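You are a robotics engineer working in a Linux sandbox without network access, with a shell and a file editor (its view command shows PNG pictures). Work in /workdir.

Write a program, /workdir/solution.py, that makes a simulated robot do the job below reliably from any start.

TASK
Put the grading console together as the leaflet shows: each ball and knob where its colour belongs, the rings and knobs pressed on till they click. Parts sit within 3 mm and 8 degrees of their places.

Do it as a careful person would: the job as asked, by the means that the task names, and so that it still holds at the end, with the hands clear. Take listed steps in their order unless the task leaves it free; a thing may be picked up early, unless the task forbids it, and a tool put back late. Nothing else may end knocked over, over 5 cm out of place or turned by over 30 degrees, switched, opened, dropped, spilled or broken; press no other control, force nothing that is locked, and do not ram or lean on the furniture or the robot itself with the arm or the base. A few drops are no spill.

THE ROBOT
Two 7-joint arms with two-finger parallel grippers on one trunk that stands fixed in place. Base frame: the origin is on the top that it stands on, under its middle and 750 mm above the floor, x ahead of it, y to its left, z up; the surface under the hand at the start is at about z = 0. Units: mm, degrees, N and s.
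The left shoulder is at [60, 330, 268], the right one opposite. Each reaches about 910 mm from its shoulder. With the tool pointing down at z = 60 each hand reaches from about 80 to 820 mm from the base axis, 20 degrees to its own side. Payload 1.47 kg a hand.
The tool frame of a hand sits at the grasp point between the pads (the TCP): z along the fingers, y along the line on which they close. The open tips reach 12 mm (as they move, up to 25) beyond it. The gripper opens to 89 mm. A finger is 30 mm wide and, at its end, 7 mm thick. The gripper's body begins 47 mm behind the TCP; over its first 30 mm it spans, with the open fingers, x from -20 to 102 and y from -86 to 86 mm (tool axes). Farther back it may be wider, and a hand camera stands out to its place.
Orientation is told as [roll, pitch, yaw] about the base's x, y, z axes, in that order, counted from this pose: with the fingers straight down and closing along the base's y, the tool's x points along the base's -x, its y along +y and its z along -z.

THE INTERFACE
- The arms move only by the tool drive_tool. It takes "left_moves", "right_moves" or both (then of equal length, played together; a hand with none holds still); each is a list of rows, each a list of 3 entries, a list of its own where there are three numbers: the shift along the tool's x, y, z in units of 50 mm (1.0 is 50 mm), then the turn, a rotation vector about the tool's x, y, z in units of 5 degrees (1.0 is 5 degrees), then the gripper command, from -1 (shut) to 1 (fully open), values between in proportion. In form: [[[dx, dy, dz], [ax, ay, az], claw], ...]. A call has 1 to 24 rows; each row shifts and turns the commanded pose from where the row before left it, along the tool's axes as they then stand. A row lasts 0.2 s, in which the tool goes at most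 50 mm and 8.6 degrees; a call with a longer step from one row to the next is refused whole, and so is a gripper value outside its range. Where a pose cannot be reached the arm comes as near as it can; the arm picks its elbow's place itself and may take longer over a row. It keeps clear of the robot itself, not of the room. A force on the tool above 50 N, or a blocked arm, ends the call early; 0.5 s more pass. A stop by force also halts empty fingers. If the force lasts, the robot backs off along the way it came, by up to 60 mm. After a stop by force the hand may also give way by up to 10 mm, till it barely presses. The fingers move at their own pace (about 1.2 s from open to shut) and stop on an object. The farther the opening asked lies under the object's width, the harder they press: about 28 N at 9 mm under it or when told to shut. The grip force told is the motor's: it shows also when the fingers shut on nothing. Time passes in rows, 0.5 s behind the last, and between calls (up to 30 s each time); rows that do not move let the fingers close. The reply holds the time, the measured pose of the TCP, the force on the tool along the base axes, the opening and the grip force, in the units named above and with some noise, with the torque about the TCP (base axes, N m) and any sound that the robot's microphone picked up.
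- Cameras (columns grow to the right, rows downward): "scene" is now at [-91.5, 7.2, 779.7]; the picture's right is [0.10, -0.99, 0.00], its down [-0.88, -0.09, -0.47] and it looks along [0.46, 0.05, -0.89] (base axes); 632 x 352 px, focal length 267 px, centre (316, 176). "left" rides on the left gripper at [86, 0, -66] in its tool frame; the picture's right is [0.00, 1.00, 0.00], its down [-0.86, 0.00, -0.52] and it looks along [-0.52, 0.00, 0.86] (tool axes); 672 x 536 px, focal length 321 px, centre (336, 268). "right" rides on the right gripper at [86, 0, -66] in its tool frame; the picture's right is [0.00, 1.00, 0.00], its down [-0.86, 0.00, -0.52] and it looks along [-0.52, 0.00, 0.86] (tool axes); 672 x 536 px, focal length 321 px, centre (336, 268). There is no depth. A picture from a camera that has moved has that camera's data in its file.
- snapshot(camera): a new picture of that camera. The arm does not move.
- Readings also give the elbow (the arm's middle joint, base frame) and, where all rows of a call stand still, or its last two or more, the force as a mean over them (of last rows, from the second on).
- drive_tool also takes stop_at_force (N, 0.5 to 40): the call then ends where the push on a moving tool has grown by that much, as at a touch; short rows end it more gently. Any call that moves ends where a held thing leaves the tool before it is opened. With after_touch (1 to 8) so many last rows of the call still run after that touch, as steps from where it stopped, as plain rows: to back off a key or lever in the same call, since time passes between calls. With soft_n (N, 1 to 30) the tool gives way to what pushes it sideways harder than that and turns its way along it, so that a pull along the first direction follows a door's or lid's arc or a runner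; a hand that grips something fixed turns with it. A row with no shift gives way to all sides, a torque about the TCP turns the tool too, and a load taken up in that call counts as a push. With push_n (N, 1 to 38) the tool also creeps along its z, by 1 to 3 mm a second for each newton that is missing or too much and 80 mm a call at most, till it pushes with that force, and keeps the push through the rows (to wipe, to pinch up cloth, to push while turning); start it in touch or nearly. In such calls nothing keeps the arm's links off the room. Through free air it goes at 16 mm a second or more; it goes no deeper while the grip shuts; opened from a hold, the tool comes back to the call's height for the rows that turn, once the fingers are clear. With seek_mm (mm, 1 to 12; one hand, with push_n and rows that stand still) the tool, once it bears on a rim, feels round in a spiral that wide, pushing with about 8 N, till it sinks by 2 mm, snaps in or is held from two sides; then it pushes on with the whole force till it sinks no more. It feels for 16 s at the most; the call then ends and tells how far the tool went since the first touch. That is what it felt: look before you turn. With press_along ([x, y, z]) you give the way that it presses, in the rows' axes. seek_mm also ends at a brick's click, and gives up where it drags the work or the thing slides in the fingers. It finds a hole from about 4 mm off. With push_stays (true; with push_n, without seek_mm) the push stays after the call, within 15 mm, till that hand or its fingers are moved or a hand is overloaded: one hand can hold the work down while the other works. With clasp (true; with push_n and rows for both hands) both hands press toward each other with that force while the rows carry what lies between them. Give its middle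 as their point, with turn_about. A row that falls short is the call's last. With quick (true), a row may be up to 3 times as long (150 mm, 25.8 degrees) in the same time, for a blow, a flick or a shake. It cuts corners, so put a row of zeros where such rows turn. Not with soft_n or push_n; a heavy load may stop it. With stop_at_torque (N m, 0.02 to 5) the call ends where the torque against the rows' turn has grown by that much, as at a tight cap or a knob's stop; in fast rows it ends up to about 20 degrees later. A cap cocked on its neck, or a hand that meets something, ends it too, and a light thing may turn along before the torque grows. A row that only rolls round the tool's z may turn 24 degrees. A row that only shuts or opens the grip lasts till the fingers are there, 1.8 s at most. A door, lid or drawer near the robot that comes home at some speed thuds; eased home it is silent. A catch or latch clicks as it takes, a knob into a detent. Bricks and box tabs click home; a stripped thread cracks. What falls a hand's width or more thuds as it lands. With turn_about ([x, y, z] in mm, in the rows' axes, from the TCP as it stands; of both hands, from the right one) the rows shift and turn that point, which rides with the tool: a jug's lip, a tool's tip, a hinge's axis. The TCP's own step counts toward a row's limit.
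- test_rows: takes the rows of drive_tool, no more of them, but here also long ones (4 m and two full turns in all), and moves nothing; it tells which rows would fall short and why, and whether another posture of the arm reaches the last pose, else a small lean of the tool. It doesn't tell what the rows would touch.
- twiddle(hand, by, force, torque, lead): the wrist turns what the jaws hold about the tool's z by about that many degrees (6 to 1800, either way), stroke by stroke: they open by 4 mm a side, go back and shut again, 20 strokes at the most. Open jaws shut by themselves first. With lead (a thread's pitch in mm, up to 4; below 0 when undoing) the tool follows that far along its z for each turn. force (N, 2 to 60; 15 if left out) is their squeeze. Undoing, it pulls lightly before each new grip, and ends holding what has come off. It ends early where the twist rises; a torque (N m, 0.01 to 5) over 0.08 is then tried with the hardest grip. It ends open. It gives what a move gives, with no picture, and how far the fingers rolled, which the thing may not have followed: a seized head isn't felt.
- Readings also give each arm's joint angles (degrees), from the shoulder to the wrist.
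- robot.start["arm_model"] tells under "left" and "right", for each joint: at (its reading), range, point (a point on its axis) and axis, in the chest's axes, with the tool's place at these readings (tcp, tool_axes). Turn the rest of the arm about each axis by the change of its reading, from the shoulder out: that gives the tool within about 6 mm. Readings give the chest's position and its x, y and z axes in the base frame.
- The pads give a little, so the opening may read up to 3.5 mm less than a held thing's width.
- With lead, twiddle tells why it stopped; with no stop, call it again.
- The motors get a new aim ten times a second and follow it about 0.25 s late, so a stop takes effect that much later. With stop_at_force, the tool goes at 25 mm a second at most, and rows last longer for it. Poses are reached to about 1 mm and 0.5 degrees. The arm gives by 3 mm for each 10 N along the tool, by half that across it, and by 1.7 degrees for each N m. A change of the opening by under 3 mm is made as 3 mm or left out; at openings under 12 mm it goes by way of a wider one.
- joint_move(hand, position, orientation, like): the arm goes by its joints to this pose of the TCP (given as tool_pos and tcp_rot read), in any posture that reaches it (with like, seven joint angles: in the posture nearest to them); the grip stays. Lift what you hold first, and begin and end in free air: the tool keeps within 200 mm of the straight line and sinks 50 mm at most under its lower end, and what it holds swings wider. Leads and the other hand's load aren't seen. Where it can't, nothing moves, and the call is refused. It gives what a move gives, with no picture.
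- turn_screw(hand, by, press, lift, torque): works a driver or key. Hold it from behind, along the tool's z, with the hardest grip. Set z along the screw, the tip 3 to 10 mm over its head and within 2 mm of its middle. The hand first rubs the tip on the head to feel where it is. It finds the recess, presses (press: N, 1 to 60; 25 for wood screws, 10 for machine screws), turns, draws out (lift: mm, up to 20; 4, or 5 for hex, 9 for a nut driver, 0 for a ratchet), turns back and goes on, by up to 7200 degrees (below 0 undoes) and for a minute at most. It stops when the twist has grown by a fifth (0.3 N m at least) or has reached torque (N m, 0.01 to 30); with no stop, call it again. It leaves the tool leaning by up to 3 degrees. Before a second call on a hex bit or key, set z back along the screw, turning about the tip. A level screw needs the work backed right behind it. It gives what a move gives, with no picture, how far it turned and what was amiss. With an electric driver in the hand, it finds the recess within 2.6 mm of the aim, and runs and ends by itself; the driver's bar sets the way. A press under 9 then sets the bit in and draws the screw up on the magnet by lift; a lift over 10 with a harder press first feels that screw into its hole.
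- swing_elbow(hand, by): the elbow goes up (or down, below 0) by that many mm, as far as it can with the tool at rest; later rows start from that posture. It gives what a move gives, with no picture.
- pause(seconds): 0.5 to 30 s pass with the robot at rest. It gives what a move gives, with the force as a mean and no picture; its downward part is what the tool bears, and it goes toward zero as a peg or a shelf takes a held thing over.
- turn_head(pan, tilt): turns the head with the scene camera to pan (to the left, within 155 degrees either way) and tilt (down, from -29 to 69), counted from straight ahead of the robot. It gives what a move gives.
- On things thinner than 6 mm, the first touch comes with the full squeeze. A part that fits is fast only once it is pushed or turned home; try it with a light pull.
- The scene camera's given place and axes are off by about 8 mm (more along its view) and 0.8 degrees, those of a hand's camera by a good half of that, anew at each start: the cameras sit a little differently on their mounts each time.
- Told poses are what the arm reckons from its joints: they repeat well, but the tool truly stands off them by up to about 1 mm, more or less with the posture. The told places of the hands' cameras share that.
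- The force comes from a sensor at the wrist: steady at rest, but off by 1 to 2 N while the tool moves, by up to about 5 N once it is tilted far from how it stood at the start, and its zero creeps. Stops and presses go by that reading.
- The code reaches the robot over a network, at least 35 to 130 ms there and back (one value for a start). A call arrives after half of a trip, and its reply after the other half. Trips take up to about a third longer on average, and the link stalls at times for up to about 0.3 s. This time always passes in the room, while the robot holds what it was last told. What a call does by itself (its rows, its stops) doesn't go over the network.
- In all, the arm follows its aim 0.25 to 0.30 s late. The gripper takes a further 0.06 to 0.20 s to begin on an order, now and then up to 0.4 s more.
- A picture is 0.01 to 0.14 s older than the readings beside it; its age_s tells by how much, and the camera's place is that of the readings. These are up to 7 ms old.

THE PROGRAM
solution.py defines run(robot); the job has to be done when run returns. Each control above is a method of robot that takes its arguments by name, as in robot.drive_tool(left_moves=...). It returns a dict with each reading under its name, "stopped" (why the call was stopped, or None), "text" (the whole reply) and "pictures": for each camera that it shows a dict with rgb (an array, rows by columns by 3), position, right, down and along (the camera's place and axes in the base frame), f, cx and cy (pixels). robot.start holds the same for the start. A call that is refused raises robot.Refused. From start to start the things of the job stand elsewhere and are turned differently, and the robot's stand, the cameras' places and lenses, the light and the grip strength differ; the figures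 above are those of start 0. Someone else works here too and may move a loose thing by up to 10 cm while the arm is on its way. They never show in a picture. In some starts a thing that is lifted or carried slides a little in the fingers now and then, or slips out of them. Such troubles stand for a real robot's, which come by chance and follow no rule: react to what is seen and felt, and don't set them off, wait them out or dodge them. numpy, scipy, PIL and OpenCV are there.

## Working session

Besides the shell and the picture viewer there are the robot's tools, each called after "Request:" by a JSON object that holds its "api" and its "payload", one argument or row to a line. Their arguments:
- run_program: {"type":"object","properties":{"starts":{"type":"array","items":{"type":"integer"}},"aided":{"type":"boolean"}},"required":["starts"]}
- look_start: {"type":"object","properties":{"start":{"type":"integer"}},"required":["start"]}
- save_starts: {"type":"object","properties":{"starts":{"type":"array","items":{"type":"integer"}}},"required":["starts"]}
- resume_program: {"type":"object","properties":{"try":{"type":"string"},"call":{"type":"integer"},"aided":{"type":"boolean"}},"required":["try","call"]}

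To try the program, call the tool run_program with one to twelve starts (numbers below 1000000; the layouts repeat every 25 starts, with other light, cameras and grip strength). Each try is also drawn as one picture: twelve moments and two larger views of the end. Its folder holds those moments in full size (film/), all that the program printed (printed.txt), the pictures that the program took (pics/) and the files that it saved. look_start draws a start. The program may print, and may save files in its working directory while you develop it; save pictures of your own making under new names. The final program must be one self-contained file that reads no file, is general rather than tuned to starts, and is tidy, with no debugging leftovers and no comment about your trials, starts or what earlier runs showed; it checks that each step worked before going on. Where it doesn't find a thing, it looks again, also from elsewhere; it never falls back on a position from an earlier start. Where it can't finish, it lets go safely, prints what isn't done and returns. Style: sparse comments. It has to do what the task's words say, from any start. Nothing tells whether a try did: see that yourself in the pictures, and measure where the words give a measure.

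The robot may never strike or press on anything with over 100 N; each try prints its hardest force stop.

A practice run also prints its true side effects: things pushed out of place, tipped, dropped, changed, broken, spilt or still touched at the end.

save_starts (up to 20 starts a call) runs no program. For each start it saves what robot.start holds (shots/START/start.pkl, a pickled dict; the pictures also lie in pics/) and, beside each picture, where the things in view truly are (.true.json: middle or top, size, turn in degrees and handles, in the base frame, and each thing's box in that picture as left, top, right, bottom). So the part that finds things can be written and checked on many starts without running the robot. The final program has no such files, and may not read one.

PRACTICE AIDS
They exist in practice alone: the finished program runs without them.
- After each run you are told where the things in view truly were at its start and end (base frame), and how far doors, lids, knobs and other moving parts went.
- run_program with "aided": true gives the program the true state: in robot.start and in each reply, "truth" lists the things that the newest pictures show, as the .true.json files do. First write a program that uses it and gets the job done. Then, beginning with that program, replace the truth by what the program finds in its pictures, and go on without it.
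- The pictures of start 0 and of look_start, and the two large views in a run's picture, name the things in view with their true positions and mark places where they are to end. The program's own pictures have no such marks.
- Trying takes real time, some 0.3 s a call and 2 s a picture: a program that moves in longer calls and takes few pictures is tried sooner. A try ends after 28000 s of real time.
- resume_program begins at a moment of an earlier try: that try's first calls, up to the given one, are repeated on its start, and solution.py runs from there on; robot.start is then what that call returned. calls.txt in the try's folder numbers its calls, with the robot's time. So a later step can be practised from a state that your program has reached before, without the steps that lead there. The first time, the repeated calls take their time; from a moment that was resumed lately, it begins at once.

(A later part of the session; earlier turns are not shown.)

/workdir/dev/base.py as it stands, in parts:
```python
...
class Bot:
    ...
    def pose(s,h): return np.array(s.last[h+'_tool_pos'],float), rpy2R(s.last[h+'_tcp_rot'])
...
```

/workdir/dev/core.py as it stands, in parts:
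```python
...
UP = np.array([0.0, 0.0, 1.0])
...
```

```bash
cd /workdir; sed -n 1,135p runs/007_start0/log.txt | cut -c1-210
```

```text
 1 t2.8 joint l  [182.2, 592.8, 308.2] [0.0, -0.1, 104.9] F [0.3, -0.3, -0.2] w 88.8 [-61.0, -38.0, -3.0, 137.0, -2.0, 81.0, -138.0]  
 2 t6.0 joint r  [181.9, -592.9, 307.6] [0.1, 0.1, -105.0] F [0.5, 0.3, 0.4] w 88.8 [-61.0, -38.0, -3.0, 137.0, -2.0, 81.0, -138.0]  
  PLAN look_at left cost 1.6 [386.4, -25.0, 257.7] [42.0, 12.0, 0.0, 96.0, 12.0, 86.0, -141.0] 0.0 
 5 t13.4 joint l  [385.7, -25.4, 257.0] [0.0, 18.2, -0.1] F [0.5, 0.3, -0.3] w 88.8 [42.0, 12.0, -0.0, 96.0, 12.0, 86.0, -141.0]  
 6 LOOK find_console
    fit_console [6.09, 2.33, -6.78] -0.40 s0.91 1.0s
    fit_console [-0.0, 0.0, -6.78] -0.00 s0.91 0.0s
  PLAN look_at left cost 2.3 [320.4, 38.0, 127.7] [46.0, -14.0, 0.0, 154.0, 23.0, 26.0, -54.0] 0.0 
 7 t17.1 joint l  [319.9, 38.1, 127.7] [0.1, 18.0, 100.1] F [-0.4, 0.1, 0.2] w 88.8 [46.0, -14.0, 0.0, 155.0, 23.0, 26.0, -54.0]  
 8 LOOK calibrate_hand
    fit_console [2.83, 4.37, -7.46] -0.01 s0.95 0.2s
  PLAN look_at left cost 2.4 [273.4, -43.5, 147.7] [68.0, -1.0, 0.0, 134.0, -24.0, 49.0, 104.0] 0.0 
 9 t21.5 joint l  [273.7, -43.4, 147.9] [-0.1, 17.9, -160.0] F [-0.1, 0.0, 0.0] w 88.8 [56.0, -1.0, 12.0, 134.0, -24.0, 49.0, 103.0]  
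 10 LOOK calibrate_hand
    fit_console [-3.01, 5.46, -7.13] 0.00 s0.92 0.8s
    calibrate [5.15, -0.21, -7.28, -0.21, -0.43, -0.07] [360.4, -20.05, 0.0] -0.44 0.1s
  PLAN look_at left cost 0.0 [361.8, 196.5, 220.7] [35.0, -26.0, 0.0, 144.0, -20.0, 65.0, 104.0] 0.0 
 11 t24.5 joint l  [361.9, 195.3, 220.6] [0.1, 18.3, -120.1] F [0.2, -0.2, 0.4] w 88.8 [37.0, -26.0, -2.0, 144.0, -21.0, 65.0, 105.0]  
 12 LOOK get_ready
    find_parts orange ball [504.6, 298.3, 31.0] [0.0, 0.0, 1.0] s0.66 | green knob [455.1, 276.9, 20.5] [0.0, 0.0, 1.0] s0.63 | grey ball [236.3, 191.2, 31.0] [0.0, 0.0, 1.0] s0.62 | white knob [352.1, 250.4, 2
  PLAN look_at left cost 1.9 [123.4, 20.9, 220.7] [86.0, -42.0, 0.0, 158.0, -16.0, 53.0, 55.0] 0.0 
 13 t31.7 joint l  [123.8, 20.9, 220.8] [-0.1, 17.9, 140.1] F [-0.2, -0.2, 0.2] w 88.8 [84.0, -42.0, 2.0, 158.0, -14.0, 52.0, 53.0]  
 14 LOOK get_ready
    find_parts yellow knob [184.0, 9.3, 9.5] [0.0, 0.0, 1.0] s0.69 | white knob [223.6, -132.3, 20.5] [0.0, 0.0, 1.0] s0.63 | grey ball [237.9, 188.7, 31.0] [0.0, 0.0, 1.0] s0.61 | silver ring [325.6, 83.2, 52.
  PLAN look_at right cost 3.0 [391.8, -19.8, 257.7] [37.0, 8.0, 0.0, 102.0, 11.0, 85.0, -145.0] 0.0 
 15 t39.1 joint l  [182.3, 592.8, 308.5] [-0.2, -0.2, -76.3] F [0.1, 0.1, 0.5] w 88.8 [-64.0, -37.0, -1.0, 136.0, -0.0, 81.0, 39.0]  
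 16 t42.0 joint r  [391.1, -19.5, 258.1] [0.0, 18.1, 0.1] F [0.2, 0.1, -0.3] w 88.8 [35.0, 8.0, 2.0, 102.0, 11.0, 85.0, -145.0]  
 17 LOOK calibrate_hand
    fit_console [-2.67, -3.98, 2.14] 0.44 s0.94 1.6s
  PLAN look_at right cost 2.3 [319.7, -80.3, 127.7] [41.0, -20.0, 0.0, 159.0, 24.0, 28.0, -60.0] 0.0 
 18 t46.4 joint r  [319.9, -80.6, 127.2] [0.0, 17.9, -100.0] F [0.4, 0.0, -0.5] w 88.8 [40.0, -20.0, 0.0, 159.0, 24.0, 28.0, -60.0]  
 19 LOOK calibrate_hand
    fit_console [-3.27, 3.72, 2.56] 0.42 s0.97 0.7s
  PLAN look_at right cost 2.4 [272.7, 1.2, 147.7] [65.0, -9.0, 0.0, 142.0, -25.0, 48.0, 102.0] 0.0 
 20 t51.2 joint r  [272.8, 1.7, 147.7] [0.0, 17.9, 160.0] F [0.3, -0.4, 0.2] w 88.8 [58.0, -9.0, 7.0, 142.0, -23.0, 48.0, 101.0]  
 21 LOOK calibrate_hand
    fit_console [3.98, 2.93, 2.12] 0.46 s0.93 1.9s
    calibrate [3.32, 3.03, 3.02, 0.21, 0.15, 0.04] [360.29, -19.86, 0.0] 0.02 0.0s
  PLAN look_at right cost 4.3 [159.5, 196.9, 220.7] [81.0, 2.0, 0.0, 121.0, -10.0, 40.0, 28.0] 0.0 
  PLAN look_at right cost 4.5 [200.9, 189.6, 220.7] [72.0, 3.0, 0.0, 120.0, 12.0, 42.0, -36.0] 0.0 
  PLAN look_at right cost 5.3 [237.2, 210.6, 220.7] [66.0, 16.0, 0.0, 101.0, 20.0, 60.0, -84.0] 0.0 
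  PLAN look_at right cost 1.6 [403.3, 19.6, 220.7] [53.0, 5.0, 0.0, 114.0, -20.0, 64.0, 102.0] 0.0 
 22 t55.2 joint r  [403.6, 19.5, 220.5] [0.2, 18.0, 140.3] F [0.3, 0.3, 0.0] w 88.8 [51.0, 5.0, 2.0, 114.0, -20.0, 64.0, 102.0]  
 23 LOOK get_ready
    find_parts red knob [343.6, -247.9, 20.5] [0.0, 0.0, 1.0] s0.80 | orange ball [503.4, 299.6, 31.0] [0.0, 0.0, 1.0] s0.69 | blue knob [246.7, -207.1, 20.5] [0.0, 0.0, 1.0] s0.67 | grey ball [235.5, 190.4, 31
  PLAN look_at right cost 1.8 [179.7, -229.5, 220.7] [59.0, -58.0, 0.0, 160.0, -12.0, 92.0, 140.0] 0.0 
 24 t62.4 joint r  [179.4, -229.8, 220.7] [-0.1, 17.9, 100.2] F [-0.2, 0.1, 0.2] w 88.8 [55.0, -58.0, 3.0, 160.0, -10.0, 91.0, 137.0]  
 25 LOOK get_ready
    find_parts red knob [342.5, -248.3, 20.5] [0.0, 0.0, 1.0] s0.78 | blue knob [246.0, -207.2, 20.5] [0.0, 0.0, 1.0] s0.70 | yellow knob [182.9, 9.4, 9.5] [0.0, 0.0, 1.0] s0.67 | silver ring [177.7, -285.4, 11
  PLAN look_at right cost 0.0 [401.0, -229.4, 220.7] [26.0, -13.0, 0.0, 132.0, -15.0, 73.0, 131.0] 0.0 
 26 t68.9 joint r  [401.7, -229.0, 220.6] [0.2, 18.1, 79.9] F [0.6, 0.0, 0.5] w 88.8 [24.0, -13.0, 2.0, 131.0, -15.0, 73.0, 131.0]  
 27 LOOK get_ready
    find_parts blue knob [246.4, -207.6, 20.5] [0.0, 0.0, 1.0] s0.84 | red knob [343.5, -248.4, 20.5] [0.0, 0.0, 1.0] s0.76 | silver ring [177.7, -285.6, 11.4] [-0.26, -0.01, 0.96] s0.71 | white knob [224.5, -1
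==== blue ball at y = 108 on the console
  PLAN line_up left cost 33.0 [299.5, 294.0, 49.3] [9.0, -41.0, 0.0, 168.0, -0.0, 53.0, 39.0] 56.0 blue ball [0.0, 0.0, 18.3] [0.0, 0.0, -1.0] s0.59
 28 t76.6 joint r  [182.0, -593.1, 308.1] [0.2, 0.1, -1.5] F [0.3, 0.1, 0.3] w 88.8 [-65.0, -37.0, -0.0, 136.0, -0.0, 81.0, 117.0]  
 29 t78.8 joint l  [300.3, 293.5, 130.3] [0.0, -0.2, -150.1] F [0.2, -0.2, 0.1] w 88.8 [8.0, -41.0, 0.0, 168.0, 0.0, 53.0, 38.0]  
 30 t80.2 drive l  [299.9, 293.8, 130.7] [-0.1, 0.0, -150.0] F [-0.3, -0.1, 0.0] w 56.0   
 31 LOOK line_up
    find_parts blue ball [298.1, 292.6, 31.0] [0.0, 0.0, 1.0] s0.61 | white knob [352.1, 255.9, 20.5] [0.0, 0.0, 1.0] s0.51 | white knob [274.0, 256.8, 20.5] [0.0, 0.0, 1.0] s0.46 2.2s
 32 t84.4 drive l  [297.3, 292.5, 93.9] [-0.2, -0.1, -150.1] F [0.1, 0.1, -0.4] w 56.0   
 33 t87.4 drive l {'stop_at_force': 6} [299.4, 292.9, 50.1] [0.5, 0.1, -150.0] F [0.3, 0.1, 0.3] w 56.0   
 34 t88.8 drive l  [299.5, 292.9, 50.2] [0.5, 0.1, -150.0] F [0.1, -0.1, 0.4] w 40.0   
 35 t90.4 drive l  [298.8, 292.8, 130.1] [0.5, 0.0, -150.0] F [0.0, -0.1, -0.7] w 40.0   
  PLAN deliver left cost 2.6 [356.1, 381.1, 39.2] [-10.0, -25.0, 0.0, 158.0, -0.0, 47.0, 35.0] 54.0 blue ball [-1.4, -0.0, 19.2] [-0.0, -0.0, -1.0] s0.61
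 36 t92.5 joint l  [355.5, 381.0, 131.3] [0.1, -0.2, -135.3] F [0.3, -0.2, -0.4] w 40.0 [-10.0, -26.0, -0.0, 158.0, 0.0, 47.0, 35.0]  
 37 LOOK deliver
    fit_held blue ball [-1.4, -0.0, 19.2] [-0.0, -0.0, -1.0] s0.61 -> blue ball [-1.6, -0.1, 20.4] [0.0, -0.0, -1.0] s0.77 0.0s
    find_parts green knob [453.2, 275.7, 20.5] [0.0, 0.0, 1.0] s0.64 1.9s
 38 t95.9 drive l  [356.5, 381.1, 64.9] [-0.1, 0.2, -134.8] F [-0.1, -0.2, -0.3] w 40.0   
 39 t99.2 drive l {'stop_at_force': 4} [356.4, 380.9, 39.2] [-0.1, 0.1, -134.8] F [0.1, 0.1, -0.4] w 40.0   
 40 t100.4 drive l  [356.3, 380.9, 39.2] [0.1, 0.0, -134.9] F [-0.1, 0.0, -0.1] w 54.5   
 41 t102.6 drive l  [357.4, 381.7, 114.0] [0.1, 0.0, -134.9] F [-0.2, -0.1, -0.2] w 54.5   
  PLAN look_at left cost 0.0 [308.2, 340.4, 220.7] [9.0, -61.0, 0.0, 166.0, -15.0, 64.0, 54.0] 0.0 
 42 t104.3 joint l  [308.3, 340.5, 220.4] [0.0, 18.2, -140.1] F [-0.1, 0.2, 0.3] w 54.5 [8.0, -62.0, 1.0, 166.0, -14.0, 64.0, 54.0]  
 43 LOOK find
    find_parts blue ball [357.0, 380.5, 20.0] [0.0, 0.0, 1.0] s0.74 | orange ball [503.1, 298.0, 31.0] [0.0, 0.0, 1.0] s0.64 | green knob [453.6, 276.1, 20.5] [0.0, 0.0, 1.0] s0.64 | white knob [268.8, 256.2, 2
  PLAN line_up left cost 30.0 [357.0, 380.5, 38.3] [-10.0, -25.0, 0.0, 158.0, -0.0, 47.0, 35.0] 56.0 blue ball [0.0, 0.0, 18.3] [0.0, 0.0, -1.0] s0.74
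 44 t109.7 joint l  [357.2, 381.1, 129.2] [0.0, 0.0, -135.2] F [0.0, -0.5, -0.3] w 54.5 [-10.0, -25.0, -0.0, 159.0, -0.0, 46.0, 35.0]  
 45 t110.5 drive l  [357.4, 380.1, 130.3] [0.0, 0.0, -135.2] F [-0.1, 0.4, -0.3] w 54.5   
 46 LOOK line_up
    find_parts blue ball [356.7, 380.5, 20.0] [0.0, 0.0, 1.0] s0.67 | green knob [453.4, 275.6, 20.5] [0.0, 0.0, 1.0] s0.65 | white knob [355.9, 255.9, 22.0] [0.82, 0.58, 0.0] s0.43 | silver ring [273.6, 261.5,
 47 t114.2 drive l  [356.6, 381.1, 83.1] [-0.1, -0.2, -134.7] F [-0.1, 0.0, -0.1] w 54.5   
 48 t117.2 drive l {'stop_at_force': 6} [356.2, 381.7, 38.5] [0.2, 0.1, -134.7] F [0.3, -0.2, 0.5] w 54.5   
 49 t118.6 drive l  [356.1, 381.7, 38.6] [0.2, 0.0, -135.2] F [0.2, 0.0, 0.4] w 39.5   
 50 t120.2 drive l  [356.2, 380.8, 130.5] [0.2, 0.1, -135.3] F [0.4, -0.2, -0.7] w 39.5   
  PLAN deliver left cost 1.6 [355.5, 380.4, 38.6] [-10.0, -26.0, 0.0, 159.0, -0.0, 47.0, 35.0] 54.0 blue ball [-0.4, 0.0, 18.6] [-0.0, -0.0, -1.0] s0.67
 51 t121.2 drive l  [355.4, 380.4, 131.4] [0.2, 0.1, -134.8] F [-0.1, -0.1, -0.4] w 39.5   
 52 LOOK deliver
    fit_held blue ball [-0.4, 0.0, 18.6] [-0.0, -0.0, -1.0] s0.67 -> blue ball [-1.5, -0.2, 19.8] [-0.0, -0.0, -1.0] s0.78 0.0s
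    find_parts green knob [453.3, 275.6, 20.5] [0.0, 0.0, 1.0] s0.67 2.0s
 53 t124.7 drive l  [356.1, 381.4, 64.6] [-0.4, 0.0, -134.7] F [-0.1, 0.1, -1.0] w 39.5   
 54 t128.2 drive l {'stop_at_force': 4} [356.4, 381.5, 38.5] [0.3, 0.0, -135.3] F [0.3, 0.0, 0.4] w 39.5  stopped in row 13 (left hand): the force on the tool changed by as much as was asked; the commanded pose
 55 t129.4 drive l  [356.4, 381.5, 38.4] [0.3, 0.0, -135.3] F [-0.2, -0.1, 0.1] w 54.5   
 56 t130.8 drive l  [356.5, 381.1, 115.9] [0.3, 0.1, -135.3] F [-0.1, 0.0, 0.2] w 54.5   
  PLAN look_at left cost 0.0 [308.3, 341.1, 220.7] [9.0, -61.0, 0.0, 166.0, -15.0, 64.0, 54.0] 0.0 
 57 t132.5 joint l  [308.5, 341.0, 220.2] [0.0, 18.3, -139.9] F [-0.1, -0.2, 0.0] w 54.5 [8.0, -61.0, 1.0, 166.0, -14.0, 63.0, 54.0]  
 58 LOOK find
    find_parts blue ball [357.0, 381.1, 20.0] [0.0, 0.0, 1.0] s0.75 | green knob [453.8, 276.2, 20.5] [0.0, 0.0, 1.0] s0.70 | orange ball [503.1, 298.2, 31.0] [0.0, 0.0, 1.0] s0.61 | white knob [269.1, 256.4, 2
  PLAN line_up left cost 30.0 [357.0, 381.1, 38.3] [-10.0, -25.0, 0.0, 158.0, -0.0, 47.0, 35.0] 56.0 blue ball [0.0, 0.0, 18.3] [0.0, 0.0, -1.0] s0.75
 59 t137.7 joint l  [357.4, 381.5, 130.1] [0.1, -0.2, -134.9] F [0.0, 0.0, 0.2] w 54.5 [-10.0, -25.0, -0.0, 158.0, 0.0, 47.0, 35.0]  
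 60 t138.4 drive l  [357.3, 381.3, 129.9] [0.2, -0.1, -134.9] F [-0.2, -0.2, 0.5] w 54.5   
 61 LOOK line_up
    find_parts blue ball [356.4, 381.1, 20.0] [0.0, 0.0, 1.0] s0.68 | green knob [453.1, 275.9, 20.5] [0.0, 0.0, 1.0] s0.66 | silver ring [273.5, 262.1, 19.1] [0.03, 0.03, 1.0] s0.43 | white knob [355.6, 256.0,
 62 t142.2 drive l  [356.8, 381.3, 83.5] [-0.3, 0.0, -134.9] F [0.3, -0.2, 0.4] w 54.5   
 63 t145.2 drive l {'stop_at_force': 6} [356.2, 381.0, 37.9] [-0.3, 0.1, -135.0] F [0.1, -0.5, 0.1] w 54.5   
 64 t146.6 drive l  [356.3, 381.2, 38.3] [0.2, 0.0, -135.3] F [0.0, 0.3, 0.8] w 39.5   
 65 t148.2 drive l  [356.3, 380.6, 129.8] [0.2, -0.1, -135.3] F [0.2, 0.0, -0.7] w 39.5   
  PLAN deliver left cost 1.6 [355.2, 380.1, 38.3] [-10.0, -26.0, 0.0, 159.0, -0.0, 47.0, 35.0] 54.0 blue ball [0.0, 0.0, 18.3] [-0.0, -0.0, -1.0] s0.68
 66 t149.1 drive l  [355.4, 380.8, 130.0] [-0.1, 0.3, -134.8] F [0.0, -0.2, -0.5] w 39.5   
 67 LOOK deliver
    fit_held blue ball [0.0, 0.0, 18.3] [-0.0, -0.0, -1.0] s0.68 -> blue ball [-1.2, 0.1, 19.4] [0.0, -0.0, -1.0] s0.72 0.0s
    find_parts green knob [453.4, 275.8, 20.5] [0.0, 0.0, 1.0] s0.66 1.7s
 68 t152.3 drive l  [355.7, 380.9, 64.9] [-0.2, 0.1, -135.3] F [0.2, -0.3, -0.5] w 39.5   
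 69 t155.7 drive l {'stop_at_force': 4} [355.6, 380.6, 38.2] [0.1, -0.3, -134.8] F [-0.1, -0.1, -0.4] w 39.5   
 70 t156.9 drive l  [355.6, 380.6, 38.2] [0.1, -0.3, -134.8] F [-0.2, -0.1, 0.2] w 54.5   
 71 t158.3 drive l  [355.5, 380.7, 114.5] [0.1, -0.2, -134.8] F [-0.3, 0.2, 0.3] w 54.5   
  PLAN look_at left cost 0.0 [307.7, 340.2, 220.7] [9.0, -61.0, 0.0, 166.0, -15.0, 64.0, 54.0] 0.0 
 72 t159.9 joint l  [307.5, 340.2, 220.2] [0.0, 18.2, -140.0] F [0.0, -0.3, 0.3] w 54.5 [8.0, -62.0, 1.0, 166.0, -14.0, 64.0, 54.0]  
 73 LOOK find
    find_parts blue ball [356.5, 380.2, 20.0] [0.0, 0.0, 1.0] s0.75 | green knob [453.9, 276.0, 20.5] [0.0, 0.0, 1.0] s0.68 | orange ball [503.3, 298.0, 31.0] [0.0, 0.0, 1.0] s0.66 | white knob [431.2, 255.1, 2
  PLAN line_up left cost 30.0 [356.5, 380.2, 38.3] [-10.0, -25.0, 0.0, 159.0, -0.0, 47.0, 35.0] 56.0 blue ball [0.0, 0.0, 18.3] [0.0, 0.0, -1.0] s0.75
 74 t165.3 joint l  [357.3, 380.1, 129.6] [0.0, -0.2, -135.0] F [0.1, 0.0, 0.1] w 54.5 [-10.0, -25.0, -0.0, 158.0, 0.0, 47.0, 35.0]  
 75 t166.1 drive l  [357.1, 380.0, 129.8] [0.1, -0.1, -135.0] F [0.3, 0.2, 0.2] w 54.5   
 76 LOOK line_up
    find_parts blue ball [356.0, 380.2, 20.0] [0.0, 0.0, 1.0] s0.68 | green knob [453.4, 275.7, 20.5] [0.0, 0.0, 1.0] s0.65 | white knob [357.1, 261.8, 22.0] [-0.19, 0.98, 0.0] s0.43 1.8s
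 77 t169.9 drive l  [355.3, 380.3, 83.5] [-0.2, 0.2, -135.0] F [-0.3, -0.3, 0.3] w 54.5   
 78 t172.9 drive l {'stop_at_force': 6} [355.6, 380.1, 37.4] [0.1, -0.3, -134.9] F [0.1, -0.1, 0.5] w 54.5   
 79 t174.3 drive l  [356.7, 380.0, 37.7] [0.1, -0.3, -134.9] F [0.3, 0.1, 0.5] w 39.5   
 80 t175.9 drive l  [355.8, 379.8, 129.8] [0.1, -0.3, -134.9] F [0.1, -0.5, -0.9] w 39.5   
  PLAN deliver left cost 1.6 [355.3, 380.3, 37.7] [-10.0, -25.0, 0.0, 159.0, -0.0, 47.0, 35.0] 54.0 blue ball [-0.2, -0.0, 17.7] [-0.0, -0.0, -1.0] s0.68
 81 t176.8 drive l  [355.8, 380.7, 129.2] [-0.2, 0.1, -134.9] F [0.6, -0.1, -0.5] w 39.5   
 82 LOOK deliver
    fit_held blue ball [-0.2, -0.0, 17.7] [-0.0, -0.0, -1.0] s0.68 -> blue ball [-1.6, -0.0, 18.8] [0.0, -0.0, -1.0] s0.77 0.0s
    find_parts green knob [453.4, 275.6, 20.5] [0.0, 0.0, 1.0] s0.65 1.7s
```

```bash
cd /workdir; sed -n '419,445p;882,1103p' runs/007_start0/log.txt | grep -v 'find_parts' | sed 's/stopped in row \([0-9]*\).*was asked; the commanded pose/STOP\1/; s/\[0.0, 0.0, 1.0\]/UP/g' | cut -c1-175 | head -150
```

```text
  PLAN line_up left cost 8.5 [344.6, -112.5, 88.8] [57.0, 17.0, 0.0, 112.0, -0.0, 51.0, -48.0] 56.0 grey ball [4.0, 0.0, 21.8] [0.0, 0.0, -1.0] s0.51
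 276 t542.2 joint l  [344.6, -113.1, 133.3] [0.0, 0.0, 74.9] F [-0.4, -0.8, 0.0] w 56.5 [55.0, 17.0, 2.0, 112.0, -1.0, 51.0, -47.0]  
 277 LOOK line_up
!! grey ball at y = 0 on the console: it is not where it was
  PLAN line_up left cost 3.3 [234.6, 190.3, 49.3] [-17.0, -75.0, 55.0, 167.0, 53.0, 83.0, -96.0] 56.0 grey ball [0.0, 0.0, 18.3] [0.0, 0.0, -1.0] s0.59
 278 t550.1 joint l  [235.1, 190.7, 129.9] [0.1, 0.1, 89.8] F [-0.4, -0.6, 0.2] w 56.5 [-14.0, -71.0, 53.0, 167.0, 50.0, 79.0, -94.0]  
 279 LOOK line_up
 280 t554.7 drive l  [236.7, 185.5, 94.5] [0.1, -0.2, 90.1] F [-0.4, -0.4, 0.1] w 56.5   
 281 t558.1 drive l {'stop_at_force': 6} [236.2, 187.5, 48.8] [0.0, -0.1, 90.1] F [-0.5, -0.2, -0.4] w 56.5   
 282 t559.5 drive l  [237.0, 186.6, 48.9] [-0.1, 0.2, 90.1] F [-0.4, -0.8, -0.2] w 39.5   
 283 t561.0 drive l  [236.9, 187.1, 130.1] [-0.1, 0.2, 90.1] F [-0.3, -0.5, -1.0] w 39.5   
  PLAN deliver left cost 1.9 [329.3, -23.5, 73.3] [53.0, 3.0, 0.0, 131.0, -0.0, 46.0, -52.0] 51.0 grey ball [-3.7, 0.0, 17.9] [-0.0, -0.0, -1.0] s0.73
 284 t563.1 joint l  [329.8, -23.8, 129.4] [-0.1, 0.0, 75.2] F [-0.4, -0.8, -0.2] w 39.5 [48.0, 3.0, 5.0, 131.0, -0.0, 46.0, -52.0]  
 285 LOOK deliver
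    fit_held grey ball [-3.7, 0.0, 17.9] [-0.0, -0.0, -1.0] s0.73 -> grey ball [-3.6, -0.6, 17.6] [-0.0, -0.0, -1.0] s0.59 0.0s
    fit_console [0.29, 0.3, 0.1] -0.39 s0.73 0.0s
 286 t564.3 drive l  [328.9, -22.2, 86.1] [0.2, -0.2, 74.7] F [-0.2, -0.7, -0.5] w 39.5   
 287 t565.1 drive l  [328.8, -23.0, 85.0] [0.1, 0.3, 75.3] F [-0.4, -0.7, -0.5] w 39.5   
 288 t567.7 drive l {'stop_at_force': 7} [328.8, -22.9, 72.8] [-0.3, 0.1, 74.7] F [-0.5, -0.7, -0.5] w 39.5   
 289 t568.9 drive l  [328.8, -22.9, 72.8] [-0.3, 0.1, 74.7] F [-0.7, -0.8, 0.1] w 51.2   
 290 t570.1 drive l  [329.5, -23.0, 115.7] [-0.3, 0.1, 74.7] F [-0.3, -0.6, 0.3] w 51.2   
  PLAN secure left cost 0.8 [330.3, -19.9, 87.9] [52.0, 0.0, 0.0, 130.0, -0.0, 50.0, -53.0] 51  ball [0.0, 0.0, 42.9] [-0.0, -0.0, -1.0] s0.00
 291 t571.1 drive l  [329.5, -19.3, 154.7] [-0.1, 0.0, 75.2] F [-0.9, -0.6, -0.2] w 51.2   
 292 LOOK secure
    fit_seated [0.9, 1.6, -1.6] grey ball [331.2, -18.2, 43.4] UP s0.80 0.0s
==== red knob at y = 128 on the console
  PLAN line_up right cost 3.6 [343.4, -248.4, 40.2] [16.0, -25.0, 0.0, 160.0, -0.0, 45.0, 121.0] 38.0 red knob [0.0, 0.0, 19.7] [0.0, 0.0, -1.0] s0.76
 562 t1155.0 joint l  [181.9, 592.8, 308.5] [0.4, -0.1, -103.2] F [0.2, -0.6, -0.9] w 75.2 [-63.0, -38.0, -2.0, 136.0, -1.0, 81.0, 12.0]  
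 563 t1157.4 joint r  [344.5, -248.1, 121.1] [-0.3, 0.3, 75.0] F [-0.1, -0.8, 0.6] w 88.8 [17.0, -25.0, -1.0, 160.0, -1.0, 45.0, 122.0]  
 564 t1159.8 drive r  [343.2, -248.5, 120.8] [0.0, 0.0, 75.0] F [-0.2, -0.9, 0.8] w 37.5   
 565 LOOK line_up
    bore_contrast 0.000 0.0s
 566 t1163.7 drive r  [344.3, -248.5, 85.7] [0.1, 0.1, 75.0] F [-0.4, -0.5, 0.9] w 37.5   
 567 t1166.7 drive r {'stop_at_force': 6} [344.7, -248.2, 39.8] [0.0, 0.1, 74.9] F [-0.4, -0.9, 0.5] w 37.5   
 568 t1168.1 drive r  [344.7, -248.2, 39.8] [0.0, 0.1, 75.0] F [-0.5, -0.8, 0.5] w 22.0   
 569 t1169.7 drive r  [344.5, -248.7, 121.6] [-0.2, -0.1, 75.0] F [-0.4, -0.6, 0.5] w 22.0   
  PLAN deliver right cost 4.1 [404.0, 108.2, 80.1] [52.0, 23.0, 0.0, 105.0, 0.0, 52.0, -128.0] 33.0 red knob [0.7, 0.0, 19.3] [0.0, 0.0, -1.0] s0.75
 570 t1175.4 joint r  [404.1, 108.5, 120.7] [-0.1, 0.1, -0.2] F [-0.1, -0.5, 0.5] w 22.0 [52.0, 23.0, -0.0, 104.0, 0.0, 52.0, -128.0]  
 571 LOOK deliver
    fit_held red knob [0.7, 0.0, 19.3] [0.0, 0.0, -1.0] s0.75 -> red knob [-1.5, -1.7, 21.1] [-0.0, 0.01, -1.0] s0.72 0.0s
    fit_console [-0.22, -0.78, -0.33] -0.02 s0.98 0.0s
 572 t1176.6 drive r  [401.9, 108.7, 97.6] [0.5, -0.1, 0.2] F [0.3, -0.5, 1.2] w 22.0   
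 573 t1180.4 drive r {'stop_at_force': 7} [402.5, 108.7, 80.4] [0.6, -0.2, 0.2] F [2.4, -0.9, 2.7] w 22.0   
 574 t1181.6 drive r  [401.5, 108.5, 79.4] [0.6, -0.2, 0.2] F [0.0, -0.5, 0.7] w 32.8   
 575 t1182.6 drive r  [401.7, 108.7, 116.7] [0.6, -0.2, 0.2] F [-0.3, -1.1, 0.6] w 32.8   
  PLAN secure right cost 0.6 [403.2, 108.2, 94.7] [52.0, 22.0, 0.0, 104.0, -0.0, 54.0, -128.0] 0  knob [0.0, 0.0, 33.9] [-0.0, -0.0, -1.0] s0.00
 576 t1183.5 drive r  [402.5, 108.3, 135.5] [-0.2, 0.1, -0.3] F [-0.6, -0.5, 0.8] w 32.8   
 577 LOOK secure
    fit_seated [0.1, -1.1, -0.3] red knob [403.4, 107.0, 60.5] [-0.0, -0.0, 1.0] s0.75 0.0s
 578 t1185.0 drive r  [402.9, 108.3, 135.5] [-0.2, 0.0, -0.3] F [-0.3, -0.6, 0.5] w 0.0   
 579 t1186.0 drive r  [403.7, 107.0, 99.4] [-0.1, -0.1, 0.2] F [-0.2, -0.5, 0.7] w 0.0   
 580 t1190.5 drive r {'stop_at_force': 24} [404.3, 107.5, 94.4] [0.2, 0.3, 0.2] F [-0.3, -0.3, 1.6] w 0.0  STOP19 now  snap
 581 t1191.5 drive r  [403.5, 106.6, 115.3] [0.1, 0.3, 0.2] F [-0.4, -0.8, 0.5] w 0.0   
==== green knob at y = 64 on the console
  PLAN line_up left cost 5.0 [453.9, 277.8, 44.2] [8.0, -5.0, 0.0, 141.0, -0.0, 44.0, 8.0] 38.0 green knob [0.0, 0.0, 23.7] [0.0, 0.0, -1.0] s0.70
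 582 t1195.3 joint r  [182.0, -592.5, 307.9] [0.0, -0.1, -116.4] F [-0.1, -1.1, 0.8] w 0.0 [-61.0, -38.0, -3.0, 137.0, -2.0, 81.0, -127.0]  
 583 t1197.6 joint l  [453.9, 277.3, 124.9] [0.0, -0.3, 179.9] F [0.7, -0.2, -0.8] w 75.2 [6.0, -5.0, 2.0, 141.0, 0.0, 44.0, 7.0]  
 584 t1199.2 drive l  [454.1, 277.4, 124.8] [0.1, 0.0, -179.9] F [0.5, -0.4, -0.7] w 38.5   
 585 LOOK line_up
    bore_contrast 0.000 0.0s
 586 t1203.1 drive l  [453.0, 277.8, 89.6] [0.1, 0.0, -179.9] F [0.4, -0.7, -0.5] w 38.5   
 587 t1206.1 drive l {'stop_at_force': 6} [453.4, 277.8, 44.2] [-0.1, -0.1, 179.8] F [0.3, -0.3, -0.6] w 38.5   
 588 t1207.6 drive l  [453.3, 277.7, 44.1] [-0.1, -0.1, 179.8] F [0.3, -0.3, -0.5] w 22.0   
 589 t1209.2 drive l  [453.1, 277.9, 125.6] [-0.1, -0.1, 179.8] F [0.6, -0.6, -1.1] w 22.0   
  PLAN deliver left cost 2.7 [403.5, 44.2, 84.4] [40.0, 4.0, 0.0, 131.0, -0.0, 45.0, -140.0] 33.0 green knob [0.3, 0.0, 23.6] [-0.0, -0.0, -1.0] s0.73
 590 t1212.9 joint l  [403.3, 44.2, 125.7] [0.1, -0.2, 0.1] F [0.2, -0.4, -1.0] w 22.0 [37.0, 4.0, 2.0, 131.0, -0.0, 46.0, -140.0]  
 591 LOOK deliver
    fit_held green knob [0.3, 0.0, 23.6] [-0.0, -0.0, -1.0] s0.73 -> green knob [-2.0, -0.4, 25.8] [-0.0, 0.0, -1.0] s0.53 0.0s
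    fit_console [0.28, 0.11, -0.13] -0.37 s0.96 0.0s
 592 t1213.8 drive l  [402.2, 44.2, 100.7] [0.1, -0.2, 0.2] F [0.4, -0.5, -0.7] w 22.0   
 593 t1217.2 drive l {'stop_at_force': 7} [403.4, 44.1, 85.1] [0.1, 0.1, -0.3] F [3.6, -0.5, 0.6] w 22.0   
 594 t1218.4 drive l  [401.9, 44.1, 83.9] [0.1, 0.1, -0.3] F [0.5, -0.7, -0.4] w 32.8   
 595 t1219.4 drive l  [401.8, 44.1, 116.8] [0.0, 0.1, -0.3] F [0.4, -0.5, -0.4] w 32.8   
  PLAN secure left cost 0.0 [403.3, 44.2, 94.7] [40.0, 3.0, 0.0, 130.0, -0.0, 47.0, -140.0] 0  knob [0.0, 0.0, 33.9] [-0.0, -0.0, -1.0] s0.00
 596 t1220.2 drive l  [403.7, 44.6, 135.5] [0.0, 0.1, 0.2] F [0.1, -0.5, -0.8] w 32.8   
 597 LOOK secure
    fit_seated [0.8, 0.1, 0.0] green knob [404.1, 44.2, 60.8] [-0.01, -0.0, 1.0] s0.59 0.0s
 598 t1221.8 drive l  [403.7, 44.6, 135.4] [0.1, 0.1, 0.2] F [0.1, -0.4, -1.0] w 0.0   
 599 t1222.8 drive l  [403.5, 43.8, 98.4] [0.1, 0.1, 0.2] F [0.3, -0.4, -0.4] w 0.0   
 600 t1226.9 drive l {'stop_at_force': 24} [404.4, 43.5, 93.8] [0.1, 0.1, -0.3] F [0.5, -0.4, -0.4] w 0.0  STOP18 now l snap
 601 t1227.9 drive l  [403.2, 44.2, 115.7] [0.0, 0.1, -0.3] F [0.1, -0.3, -0.7] w 0.0   
==== blue knob at y = 0 on the console
  PLAN line_up left cost 4.3 [247.0, -208.0, 40.2] [71.0, 25.0, 0.0, 101.0, -0.0, 53.0, -109.0] 38.0 blue knob [0.0, 0.0, 19.7] [0.0, 0.0, -1.0] s0.77
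 602 t1231.0 joint l  [248.1, -206.7, 120.8] [-0.1, 0.1, 0.1] F [0.3, 0.0, -0.5] w 0.0 [68.0, 25.0, 3.0, 102.0, -1.0, 53.0, -108.0]  
 603 t1233.2 drive l  [246.8, -208.0, 120.9] [-0.1, 0.1, 0.1] F [0.2, -0.7, -0.5] w 38.0   
 604 LOOK line_up
    bore_contrast 0.000 0.0s
 605 t1237.2 drive l  [247.0, -206.6, 85.3] [0.0, 0.1, 0.1] F [0.4, -0.2, -0.5] w 38.0   
 606 t1240.2 drive l {'stop_at_force': 6} [247.5, -206.9, 39.8] [0.0, -0.1, -0.2] F [0.6, -0.5, -0.4] w 38.0   
 607 t1241.6 drive l  [247.5, -206.8, 39.8] [0.0, -0.1, -0.2] F [0.6, -0.3, -0.4] w 21.5   
 608 t1243.2 drive l  [246.8, -206.9, 120.5] [0.0, -0.1, -0.2] F [0.5, 0.1, -0.7] w 21.5   
  PLAN deliver left cost 1.7 [403.9, -19.8, 80.1] [46.0, 12.0, 0.0, 121.0, -0.0, 47.0, -134.0] 33.0 blue knob [0.6, -0.0, 19.3] [-0.0, 0.0, -1.0] s0.70
 609 t1245.3 joint l  [404.2, -20.1, 120.3] [0.0, -0.1, -0.1] F [0.5, -0.3, -0.3] w 21.5 [44.0, 12.0, 1.0, 121.0, -0.0, 47.0, -134.0]  
 610 LOOK deliver
    fit_held blue knob [0.6, -0.0, 19.3] [-0.0, 0.0, -1.0] s0.70 -> blue knob [-1.0, -0.3, 21.5] [-0.0, -0.0, -1.0] s0.58 0.0s
    fit_console [0.7, 0.16, 0.1] -0.40 s0.94 0.0s
 611 t1247.5 drive l  [402.3, -20.1, 97.6] [0.0, -0.2, 0.3] F [0.4, -0.7, -0.7] w 21.5   
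 612 t1248.3 drive l  [403.1, -19.1, 97.6] [0.0, -0.2, -0.2] F [0.4, -0.5, -0.9] w 21.5   
 613 t1251.9 drive l {'stop_at_force': 7} [404.2, -19.5, 82.2] [-0.2, -0.3, -0.2] F [3.4, -2.6, 0.9] w 21.5   
 614 t1253.1 drive l  [403.2, -19.6, 81.1] [-0.3, -0.2, -0.1] F [0.2, -0.5, -0.3] w 32.8   
 615 t1254.1 drive l  [403.1, -19.1, 117.2] [-0.3, -0.2, -0.1] F [0.2, -0.6, -0.3] w 32.8   
  PLAN secure left cost 0.0 [403.3, -19.8, 94.7] [46.0, 10.0, 0.0, 120.0, -0.0, 49.0, -134.0] 0  knob [0.0, 0.0, 33.9] [-0.0, -0.0, -1.0] s0.00
 616 t1255.0 drive l  [403.9, -19.4, 134.8] [0.1, 0.2, 0.1] F [0.3, -0.4, -0.5] w 32.8   
 617 LOOK secure
    fit_seated [1.0, 0.1, -0.8] blue knob [404.3, -19.7, 60.0] [-0.01, -0.01, 1.0] s0.67 0.0s
 618 t1256.5 drive l  [403.6, -19.5, 134.9] [0.1, 0.2, 0.1] F [0.1, -0.3, -0.5] w 0.0   
 619 t1257.5 drive l  [404.6, -20.2, 99.6] [0.0, 0.1, 0.1] F [0.6, -0.4, -0.5] w 0.0   
 620 t1261.9 drive l {'stop_at_force': 24} [405.0, -21.2, 93.7] [-0.1, 0.0, 0.1] F [0.6, -0.5, 0.1] w 0.0  STOP19 now l snap
 621 t1262.9 drive l  [403.9, -20.0, 116.7] [-0.1, 0.0, 0.1] F [0.7, -0.2, -0.5] w 0.0   
==== yellow knob at y = -64 on the console
  PLAN line_up left cost 5.8 [175.9, 9.8, 29.2] [70.0, -15.0, 0.0, 152.0, -0.0, 43.0, 70.0] 38.0 yellow knob [8.0, 0.0, 19.7] [0.0, 0.0, -1.0] s0.73
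 622 t1268.5 joint l  [175.4, 9.9, 120.9] [0.1, 0.2, 179.8] F [0.7, -0.2, -0.7] w 0.0 [66.0, -15.0, 4.0, 152.0, 1.0, 43.0, 69.0]  
 623 t1270.2 drive l  [176.4, 9.8, 120.8] [0.1, 0.2, 179.8] F [0.7, 0.0, -0.4] w 38.0   
 624 LOOK line_up
    bore_contrast 0.000 0.0s
 625 t1273.5 drive l  [174.3, 9.1, 75.1] [0.0, -0.3, -179.7] F [0.2, -0.2, -0.3] w 38.0   
 626 t1276.5 drive l {'stop_at_force': 6} [176.0, 9.9, 28.7] [0.0, 0.0, -180.0] F [0.9, -0.6, -0.3] w 38.0   
 627 t1277.9 drive l  [176.0, 9.9, 28.7] [0.1, 0.0, -180.0] F [0.8, -0.6, -0.3] w 22.0   
 628 t1279.5 drive l  [175.3, 9.5, 121.0] [0.1, 0.0, -180.0] F [0.7, -0.1, -0.8] w 22.0   
  PLAN deliver left cost 3.5 [410.4, -83.8, 80.0] [50.0, 21.0, 0.0, 109.0, -0.0, 51.0, -130.0] 33.0 yellow knob [7.1, 0.0, 19.2] [0.0, 0.0, -1.0] s0.63
 629 t1282.1 joint l  [249.7, -41.5, 134.0] [0.6, -0.2, 114.8] F [0.5, -0.2, 0.1] w 10.0 [68.0, -2.0, -5.0, 136.0, 1.0, 46.0, -3.0] stopped (left hand): the held thing left th
!! yellow knob at y = -64 on the console: it slipped out of the fingers
  PLAN look_at left cost 0.0 [221.8, 5.2, 220.7] [64.0, -34.0, 0.0, 155.0, -2.0, 41.0, 5.0] 0.0 
 631 t1285.7 joint l  [222.3, 5.6, 220.4] [-0.1, 18.0, 120.2] F [0.3, -0.9, 0.1] w 10.0 [63.0, -34.0, 1.0, 155.0, -1.0, 41.0, 5.0]  
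 632 LOOK find
  PLAN look_at left cost 2.8 [186.8, 13.9, 145.0] [69.0, -33.0, 0.0, 171.0, -41.0, 19.0, -117.0] 0.0 
 633 t1292.1 joint l  [186.9, 13.7, 145.3] [0.0, -30.2, -43.3] F [-0.3, -0.4, 0.2] w 10.0 [69.0, -33.0, 0.0, 171.0, -42.0, 19.0, -117.0]  
 634 LOOK tell_ends
    bore_contrast 0.000 0.0s
  PLAN look_at left cost 2.9 [266.1, -60.5, 145.0] [58.0, 23.0, 0.0, 100.0, 7.0, 86.0, 13.0] 0.0 
 635 t1295.7 joint l  [265.8, -60.6, 144.9] [0.0, -29.8, 136.9] F [1.6, -0.2, -0.7] w 10.0 [60.0, 23.0, -2.0, 100.0, 8.0, 86.0, 12.0]  
 636 LOOK tell_ends
    bore_contrast 0.194 0.0s
  PLAN line_up left cost 12.3 [216.5, -14.0, 39.1] [48.0, -18.0, 30.0, 166.0, -131.0, 31.0, 162.0] 38.0 yellow knob [-8.0, 0.0, 20.4] [-0.5, -0.0, -0.87] s0.59
 637 t1300.0 joint l  [216.5, -13.5, 120.5] [0.0, 60.2, 136.6] F [-0.7, -0.2, 0.6] w 10.0 [49.0, -18.0, 28.0, 166.0, -132.0, 32.0, 162.0]  
 638 t1301.4 drive l  [216.6, -13.5, 120.5] [0.0, 60.2, 136.6] F [-0.7, -0.4, 0.4] w 38.0   
 639 LOOK line_up
 640 t1305.4 drive l  [217.2, -14.7, 83.8] [0.1, 60.1, 137.2] F [-0.8, -0.4, 0.1] w 38.0   
 641 t1308.4 drive l {'stop_at_force': 6} [217.7, -14.9, 39.3] [0.0, 60.0, 137.3] F [-0.6, -0.1, 0.3] w 38.0   
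 642 t1309.8 drive l  [217.7, -14.9, 39.4] [-0.7, 59.7, 136.6] F [-0.6, -0.4, 0.5] w 21.2   
 643 t1311.4 drive l  [217.7, -14.9, 119.9] [-0.7, 59.7, 136.6] F [-0.9, 0.1, 0.2] w 21.2   
  PLAN deliver left cost 6.6 [163.5, 31.8, 31.2] [68.0, -14.0, 0.0, 149.0, 5.0, 54.0, 20.0] 36.0 yellow knob [-8.4, -0.0, 20.1] [-0.5, -0.0, -0.86] s0.63
 644 t1315.3 joint l  [163.0, 31.2, 122.7] [-0.1, -9.6, 135.2] F [0.7, -0.3, -0.5] w 21.2 [67.0, -14.0, 2.0, 149.0, 5.0, 54.0, 20.0]  
 645 LOOK deliver
    fit_held yellow knob [-8.4, -0.0, 20.1] [-0.5, -0.0, -0.86] s0.63 -> yellow knob [-10.9, -1.1, 20.2] [-0.51, 0.01, -0.86] s0.58 0.0s
 646 t1318.0 drive l  [165.4, 30.4, 56.6] [0.2, -10.0, 134.7] F [0.8, -0.3, -0.6] w 21.2   
 647 t1321.5 drive l {'stop_at_force': 4} [163.1, 29.4, 29.8] [-0.2, -9.7, 135.2] F [0.8, -0.7, -0.7] w 21.2   
 648 t1322.7 drive l  [163.1, 29.4, 29.8] [-0.2, -9.7, 135.2] F [0.7, -0.3, -0.4] w 36.5   
 649 t1324.2 drive l  [163.6, 30.0, 118.4] [-0.2, -9.6, 135.2] F [1.2, -0.3, -0.6] w 36.5   
  PLAN look_at left cost 1.6 [123.2, 93.4, 220.7] [80.0, -68.0, 0.0, 170.0, -7.0, 62.0, 23.0] 0.0 
```

```bash
cd /workdir; cat > dev/lg.sh <<'E'
#!/bin/bash
# usage: lg.sh run range [keep find_parts]
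sed -n "$2" runs/$1/log.txt | { [ -n "$3" ] && cat || grep -v 'find_parts'; } | sed 's/stopped in row \([0-9]*\).*was asked; the commanded pose[ a-z]*/STOP\1/; s/\[-\?0.0, -\?0.0, 1.0\]/UP/g; s/\[-\?0.0, -\?0.0, -1.0\]/DN/g; s/{.stop_at_force.: \([0-9]*\)}/f\1/; s/\.0\([],]\)/\1/g; s/, /,/g; s/ 0.0s$//' | cut -c1-${4:-170}
E
chmod +x dev/lg.sh; dev/lg.sh 007_start0 '1012,1103p' | grep -v ' drive [lr]  ' ; grep -n '====\|!!' runs/007_start2/log.txt | cut -c1-110 | uniq -f1 -c | head -70
```

```text
  PLAN look_at left cost 1.6 [123.2,93.4,220.7] [80,-68,0,170,-7,62,23] 0.0 
 650 t1326.2 joint l  [123.6,93.1,220.8] [0.1,18,120.2] F [0.2,-0.4,0.1] w 36.5 [78,-68,1,170,-5,61,21]  
 651 LOOK find
  PLAN line_up left cost 0.1 [158,35.3,29.2] [72,-22,0,158,-0,44,12] 38.0 yellow knob [0,0,19.7] DN s0.79
 652 t1331.4 joint l  [158.2,35.5,121.4] [-0.1,-0.3,120] F [0.3,-0.1,-0.8] w 36.5 [71,-22,1,157,0,44,11]  
 654 LOOK line_up
    bore_contrast 0.000
 656 t1338.5 drive l f6 [158.7,36.1,29.5] [0.1,0.1,120] F [0.5,-0.3,-0.7] w 36.5   
  PLAN deliver left cost 2.7 [402.9,-83.8,80.8] [50,20,0,110,0,51,-130] 33.0 yellow knob [-0.5,0,20] DN s0.71
 659 t1342.2 joint l  [158.3,35.7,121.5] [0.1,0.1,120] F [0.3,-0.2,-0.3] w 10.5 [69,-22,2,158,1,44,10] stopped (left hand): the held thing left the tool; the commanded po
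!! yellow knob at y = -64 on the console: it slipped out of the fingers
  PLAN look_at left cost 0.0 [127.4,89.2,220.7] [79,-66,0,169,-7,60,21] 0.0 
 661 t1346.0 joint l  [126.8,89,220.6] [-0.3,18,120] F [0.1,-0.4,-0.6] w 10.5 [77,-66,2,169,-5,60,20]  
 662 LOOK find
  PLAN line_up left cost 0.1 [159.3,34.9,29.2] [71,-22,0,157,-0,44,11] 38.0 yellow knob [0,0,19.7] DN s0.79
 663 t1351.2 joint l  [159.5,35.2,121.1] [0,0,120.1] F [0.3,-0.2,-0.9] w 10.5 [71,-22,0,158,0,44,11]  
 665 LOOK line_up
    bore_contrast 0.000
 667 t1358.8 drive l f6 [158.4,36.1,28.3] [0,-0.1,120.1] F [0.1,-0.6,-0.5] w 38.5   
  PLAN deliver left cost 2.7 [403.6,-83.8,80.2] [50,20,0,110,-0,50,-130] 33.0 yellow knob [0.3,-0,19.4] DN s0.73
 670 t1365.4 joint l  [403.7,-83.5,121] [0.1,-0.1,0.2] F [0.6,-0.4,-0.7] w 21.5 [51,20,-1,110,0,50,-130]  
 671 LOOK deliver
    fit_held yellow knob [0.3,-0,19.4] DN s0.73 -> yellow knob [-0.8,-0.4,21.3] [-0.01,-0,-1] s0.57
    fit_console [0.95,0.31,0.12] -0.35 s0.94
 674 t1370.6 drive l f7 [403.9,-83.9,81.5] [-0.1,-0.4,-0.2] F [3.2,-2.3,0.9] w 21.5   
  PLAN secure left cost 0.1 [403.3,-83.8,94.7] [50,19,0,109,-0,53,-130] 0  knob [0,0,33.9] DN s0.00
 678 LOOK secure
    fit_seated [0.7,-0.2,-0] yellow knob [404,-84.1,60.8] UP s0.77
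 681 t1380.6 drive l f24 [404.6,-85.3,93.6] [0.2,-0.1,0.1] F [0.7,-0.7,-0.1] w 0.0  STOP20
==== white knob at y = -128 on the console
  PLAN line_up left cost 2.7 [225.4,-132.3,40.2] [70,12,0,121,-0,47,-125] 38.0 white knob [0,0,19.7] DN s0.64
 683 t1383.6 joint l  [225.3,-132,121.6] [0.1,-0.2,-15] F [0.7,-0.2,-0.6] w 0.0 [68,12,3,121,-1,47,-124]  
 685 LOOK line_up
    bore_contrast 0.000
 687 t1392.0 drive l f6 [225.1,-132.4,40.9] [-0.1,0.4,-15] F [0.9,-0.5,-0.6] w 38.0   
  PLAN deliver left cost 13.7 [403.2,-148,80.9] [54,29,0,96,0,55,-81] 33.0 white knob [-0.2,0,20.1] DN s0.75
 690 t1396.9 joint l  [403.9,-147.9,121.7] [-0.1,0.1,44.9] F [0.4,-0.6,-0.4] w 21.2 [53,29,1,96,-0,55,-81]  
 691 LOOK deliver
    fit_held white knob [-0.2,0,20.1] DN s0.75 -> white knob [-1.1,-0.6,21.1] [-0.02,-0,-1] s0.61
  PLAN deliver left cost 10.9 [402.2,-149.2,81.8] [55,29,0,95,-1,56,-49] 33.0 white knob [-1.1,-0.6,21.1] [-0.02,-0,-1] s0.61
 692 t1398.5 joint l  [402.7,-148.8,122.7] [-0.1,-1.3,75] F [0.4,-0.6,-0.8] w 21.2 [54,29,1,95,-2,57,-49]  
 693 LOOK deliver
    fit_held white knob [-1.1,-0.6,21.1] [-0.02,-0,-1] s0.61 -> white knob [-0.1,-0.7,20.7] [-0.01,-0.01,-1] s0.52
    fit_console [1.26,0.61,0.63] -0.35 s0.87
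 696 t1404.0 drive l f7 [403.4,-147.1,80.5] [-0.4,-0.3,75.4] F [0.5,-0.3,-0.1] w 21.2   
  PLAN secure left cost 2.8 [403.3,-147.8,94.7] [54,28,0,95,-0,57,-51] 0  knob [0,0,33.9] DN s0.00
 700 LOOK secure
    fit_seated [0.8,0.1,0.5] white knob [404.1,-147.7,61.3] [0.01,0,1] s0.83
 703 t1414.1 drive l f24 [404.8,-148.7,93.7] [0.1,-0.2,75] F [0.3,-0.5,0.7] w 0.0  STOP19
  PLAN look_at left cost 0.1 [370.9,40.6,197.7] [36,-12,0,138,22,48,-78] 0.0 
 705 t1416.9 joint l  [370.9,40.9,198.1] [0,17.9,80.1] F [0.5,-0.6,-0.6] w 0.0 [35,-12,1,138,22,48,-78]  
 706 LOOK inspect
    fit_seated [-0,0.3,-1.7] grey ball [330.3,-19.5,43.3] UP s0.92
    fit_seated [0,0,0] red knob [403.2,108.2,60.8] UP s0.00
    fit_seated [0.2,-0.8,-0.7] green knob [403.5,43.4,60.1] [-0.04,-0.03,1] s0.57
    fit_seated [-0.5,0.1,-0.4] blue knob [402.8,-19.7,60.4] [-0.06,0,1] s0.46
    fit_seated [-0.5,-0.2,-0.6] yellow knob [402.8,-84.1,60.2] [-0.02,-0.01,1] s0.72
    fit_seated [-1.1,0.2,0] white knob [402.2,-147.6,60.8] UP s0.59
      1 54:==== blue ball at y = 108 on the console
      1 382:==== grey ball at y = 0 on the console
      1 388:!! grey ball at y = 0 on the console: it is not where it was
      1 397:!! grey ball at y = 0 on the console: the fingers did not close on it
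      1 421:==== orange ball at y = -108 on the console
      1 828:==== silver ring at y = 0 on the console
      1 838:!! silver ring at y = 0 on the console: it is not where it was
      1 851:!! silver ring at y = 0 on the console: it slipped out of the fingers
      7 854:!! silver ring at y = 0 on the console: joint_move was refused: it found no way there; nothing moved
      1 867:==== red knob at y = 128 on the console
      1 882:!! red knob at y = 128 on the console: joint_move was refused: it found no way there; nothing moved
      2 898:!! red knob at y = 128 on the console: it no longer lies as it did
      1 956:!! red knob at y = 128 on the console: there is no clear way for the arm
      1 958:!! red knob at y = 128 on the console: joint_move was refused: it found no way there; nothing moved
      1 960:!! red knob at y = 128 on the console: there is no clear way for the arm
      1 1017:!! red knob at y = 128 on the console: the hand could not be lined up with it
      1 1051:!! red knob at y = 128 on the console: it is not on its seat
      1 1125:!! red knob at y = 128 on the console: the hand could not be lined up with it
      1 1126:==== green knob at y = 64 on the console
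      1 1171:==== blue knob at y = 0 on the console
      1 1200:==== yellow knob at y = -64 on the console
      1 1228:==== white knob at y = -128 on the console
      1 1241:!! white knob at y = -128 on the console: joint_move was refused: it found no way there; nothing moved
      1 1252:!! white knob at y = -128 on the console: there is no clear way for the arm
      1 1255:!! white knob at y = -128 on the console: joint_move was refused: it found no way there; nothing moved
      1 1257:!! white knob at y = -128 on the console: there is no clear way for the arm
      1 1285:!! white knob at y = -128 on the console: no place was found to let go of it
      1 1299:!! white knob at y = -128 on the console: it no longer lies as it did
      3 1310:!! white knob at y = -128 on the console: the fingers did not close on it
      1 1346:==== blue ball at y = 108 on the console
      1 1673:==== orange ball at y = -108 on the console
      1 2004:==== silver ring at y = 0 on the console
      1 2010:!! silver ring at y = 0 on the console: it is not where it was
      2 2012:!! silver ring at y = 0 on the console: joint_move was refused: it found no way there; nothing moved
      1 2044:==== red knob at y = 128 on the console
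      1 2079:!! red knob at y = 128 on the console: it is not where it was
      1 2109:!! red knob at y = 128 on the console: it did not slide onto its seat
      1 2127:!! red knob at y = 128 on the console: it is not on its seat
      2 2159:!! red knob at y = 128 on the console: it is not where it was
      1 2227:!! red knob at y = 128 on the console: the hand met something on its way down
      2 2279:!! red knob at y = 128 on the console: the hand could not be lined up with it
      1 2343:!! red knob at y = 128 on the console: it is not where it was
      1 2344:==== green knob at y = 64 on the console
      1 2353:==== white knob at y = -128 on the console
      1 2382:==== blue ball at y = 108 on the console
      1 2407:==== orange ball at y = -108 on the console
      1 2734:==== silver ring at y = 108 on the console
      1 2768:==== red knob at y = 128 on the console
      9 2826:!! red knob at y = 128 on the console: the hand could not be lined up with it
      1 3200:!! Not done: orange ball at y = -108 on the console; silver ring at y = -108 on the console; red knob at 
```

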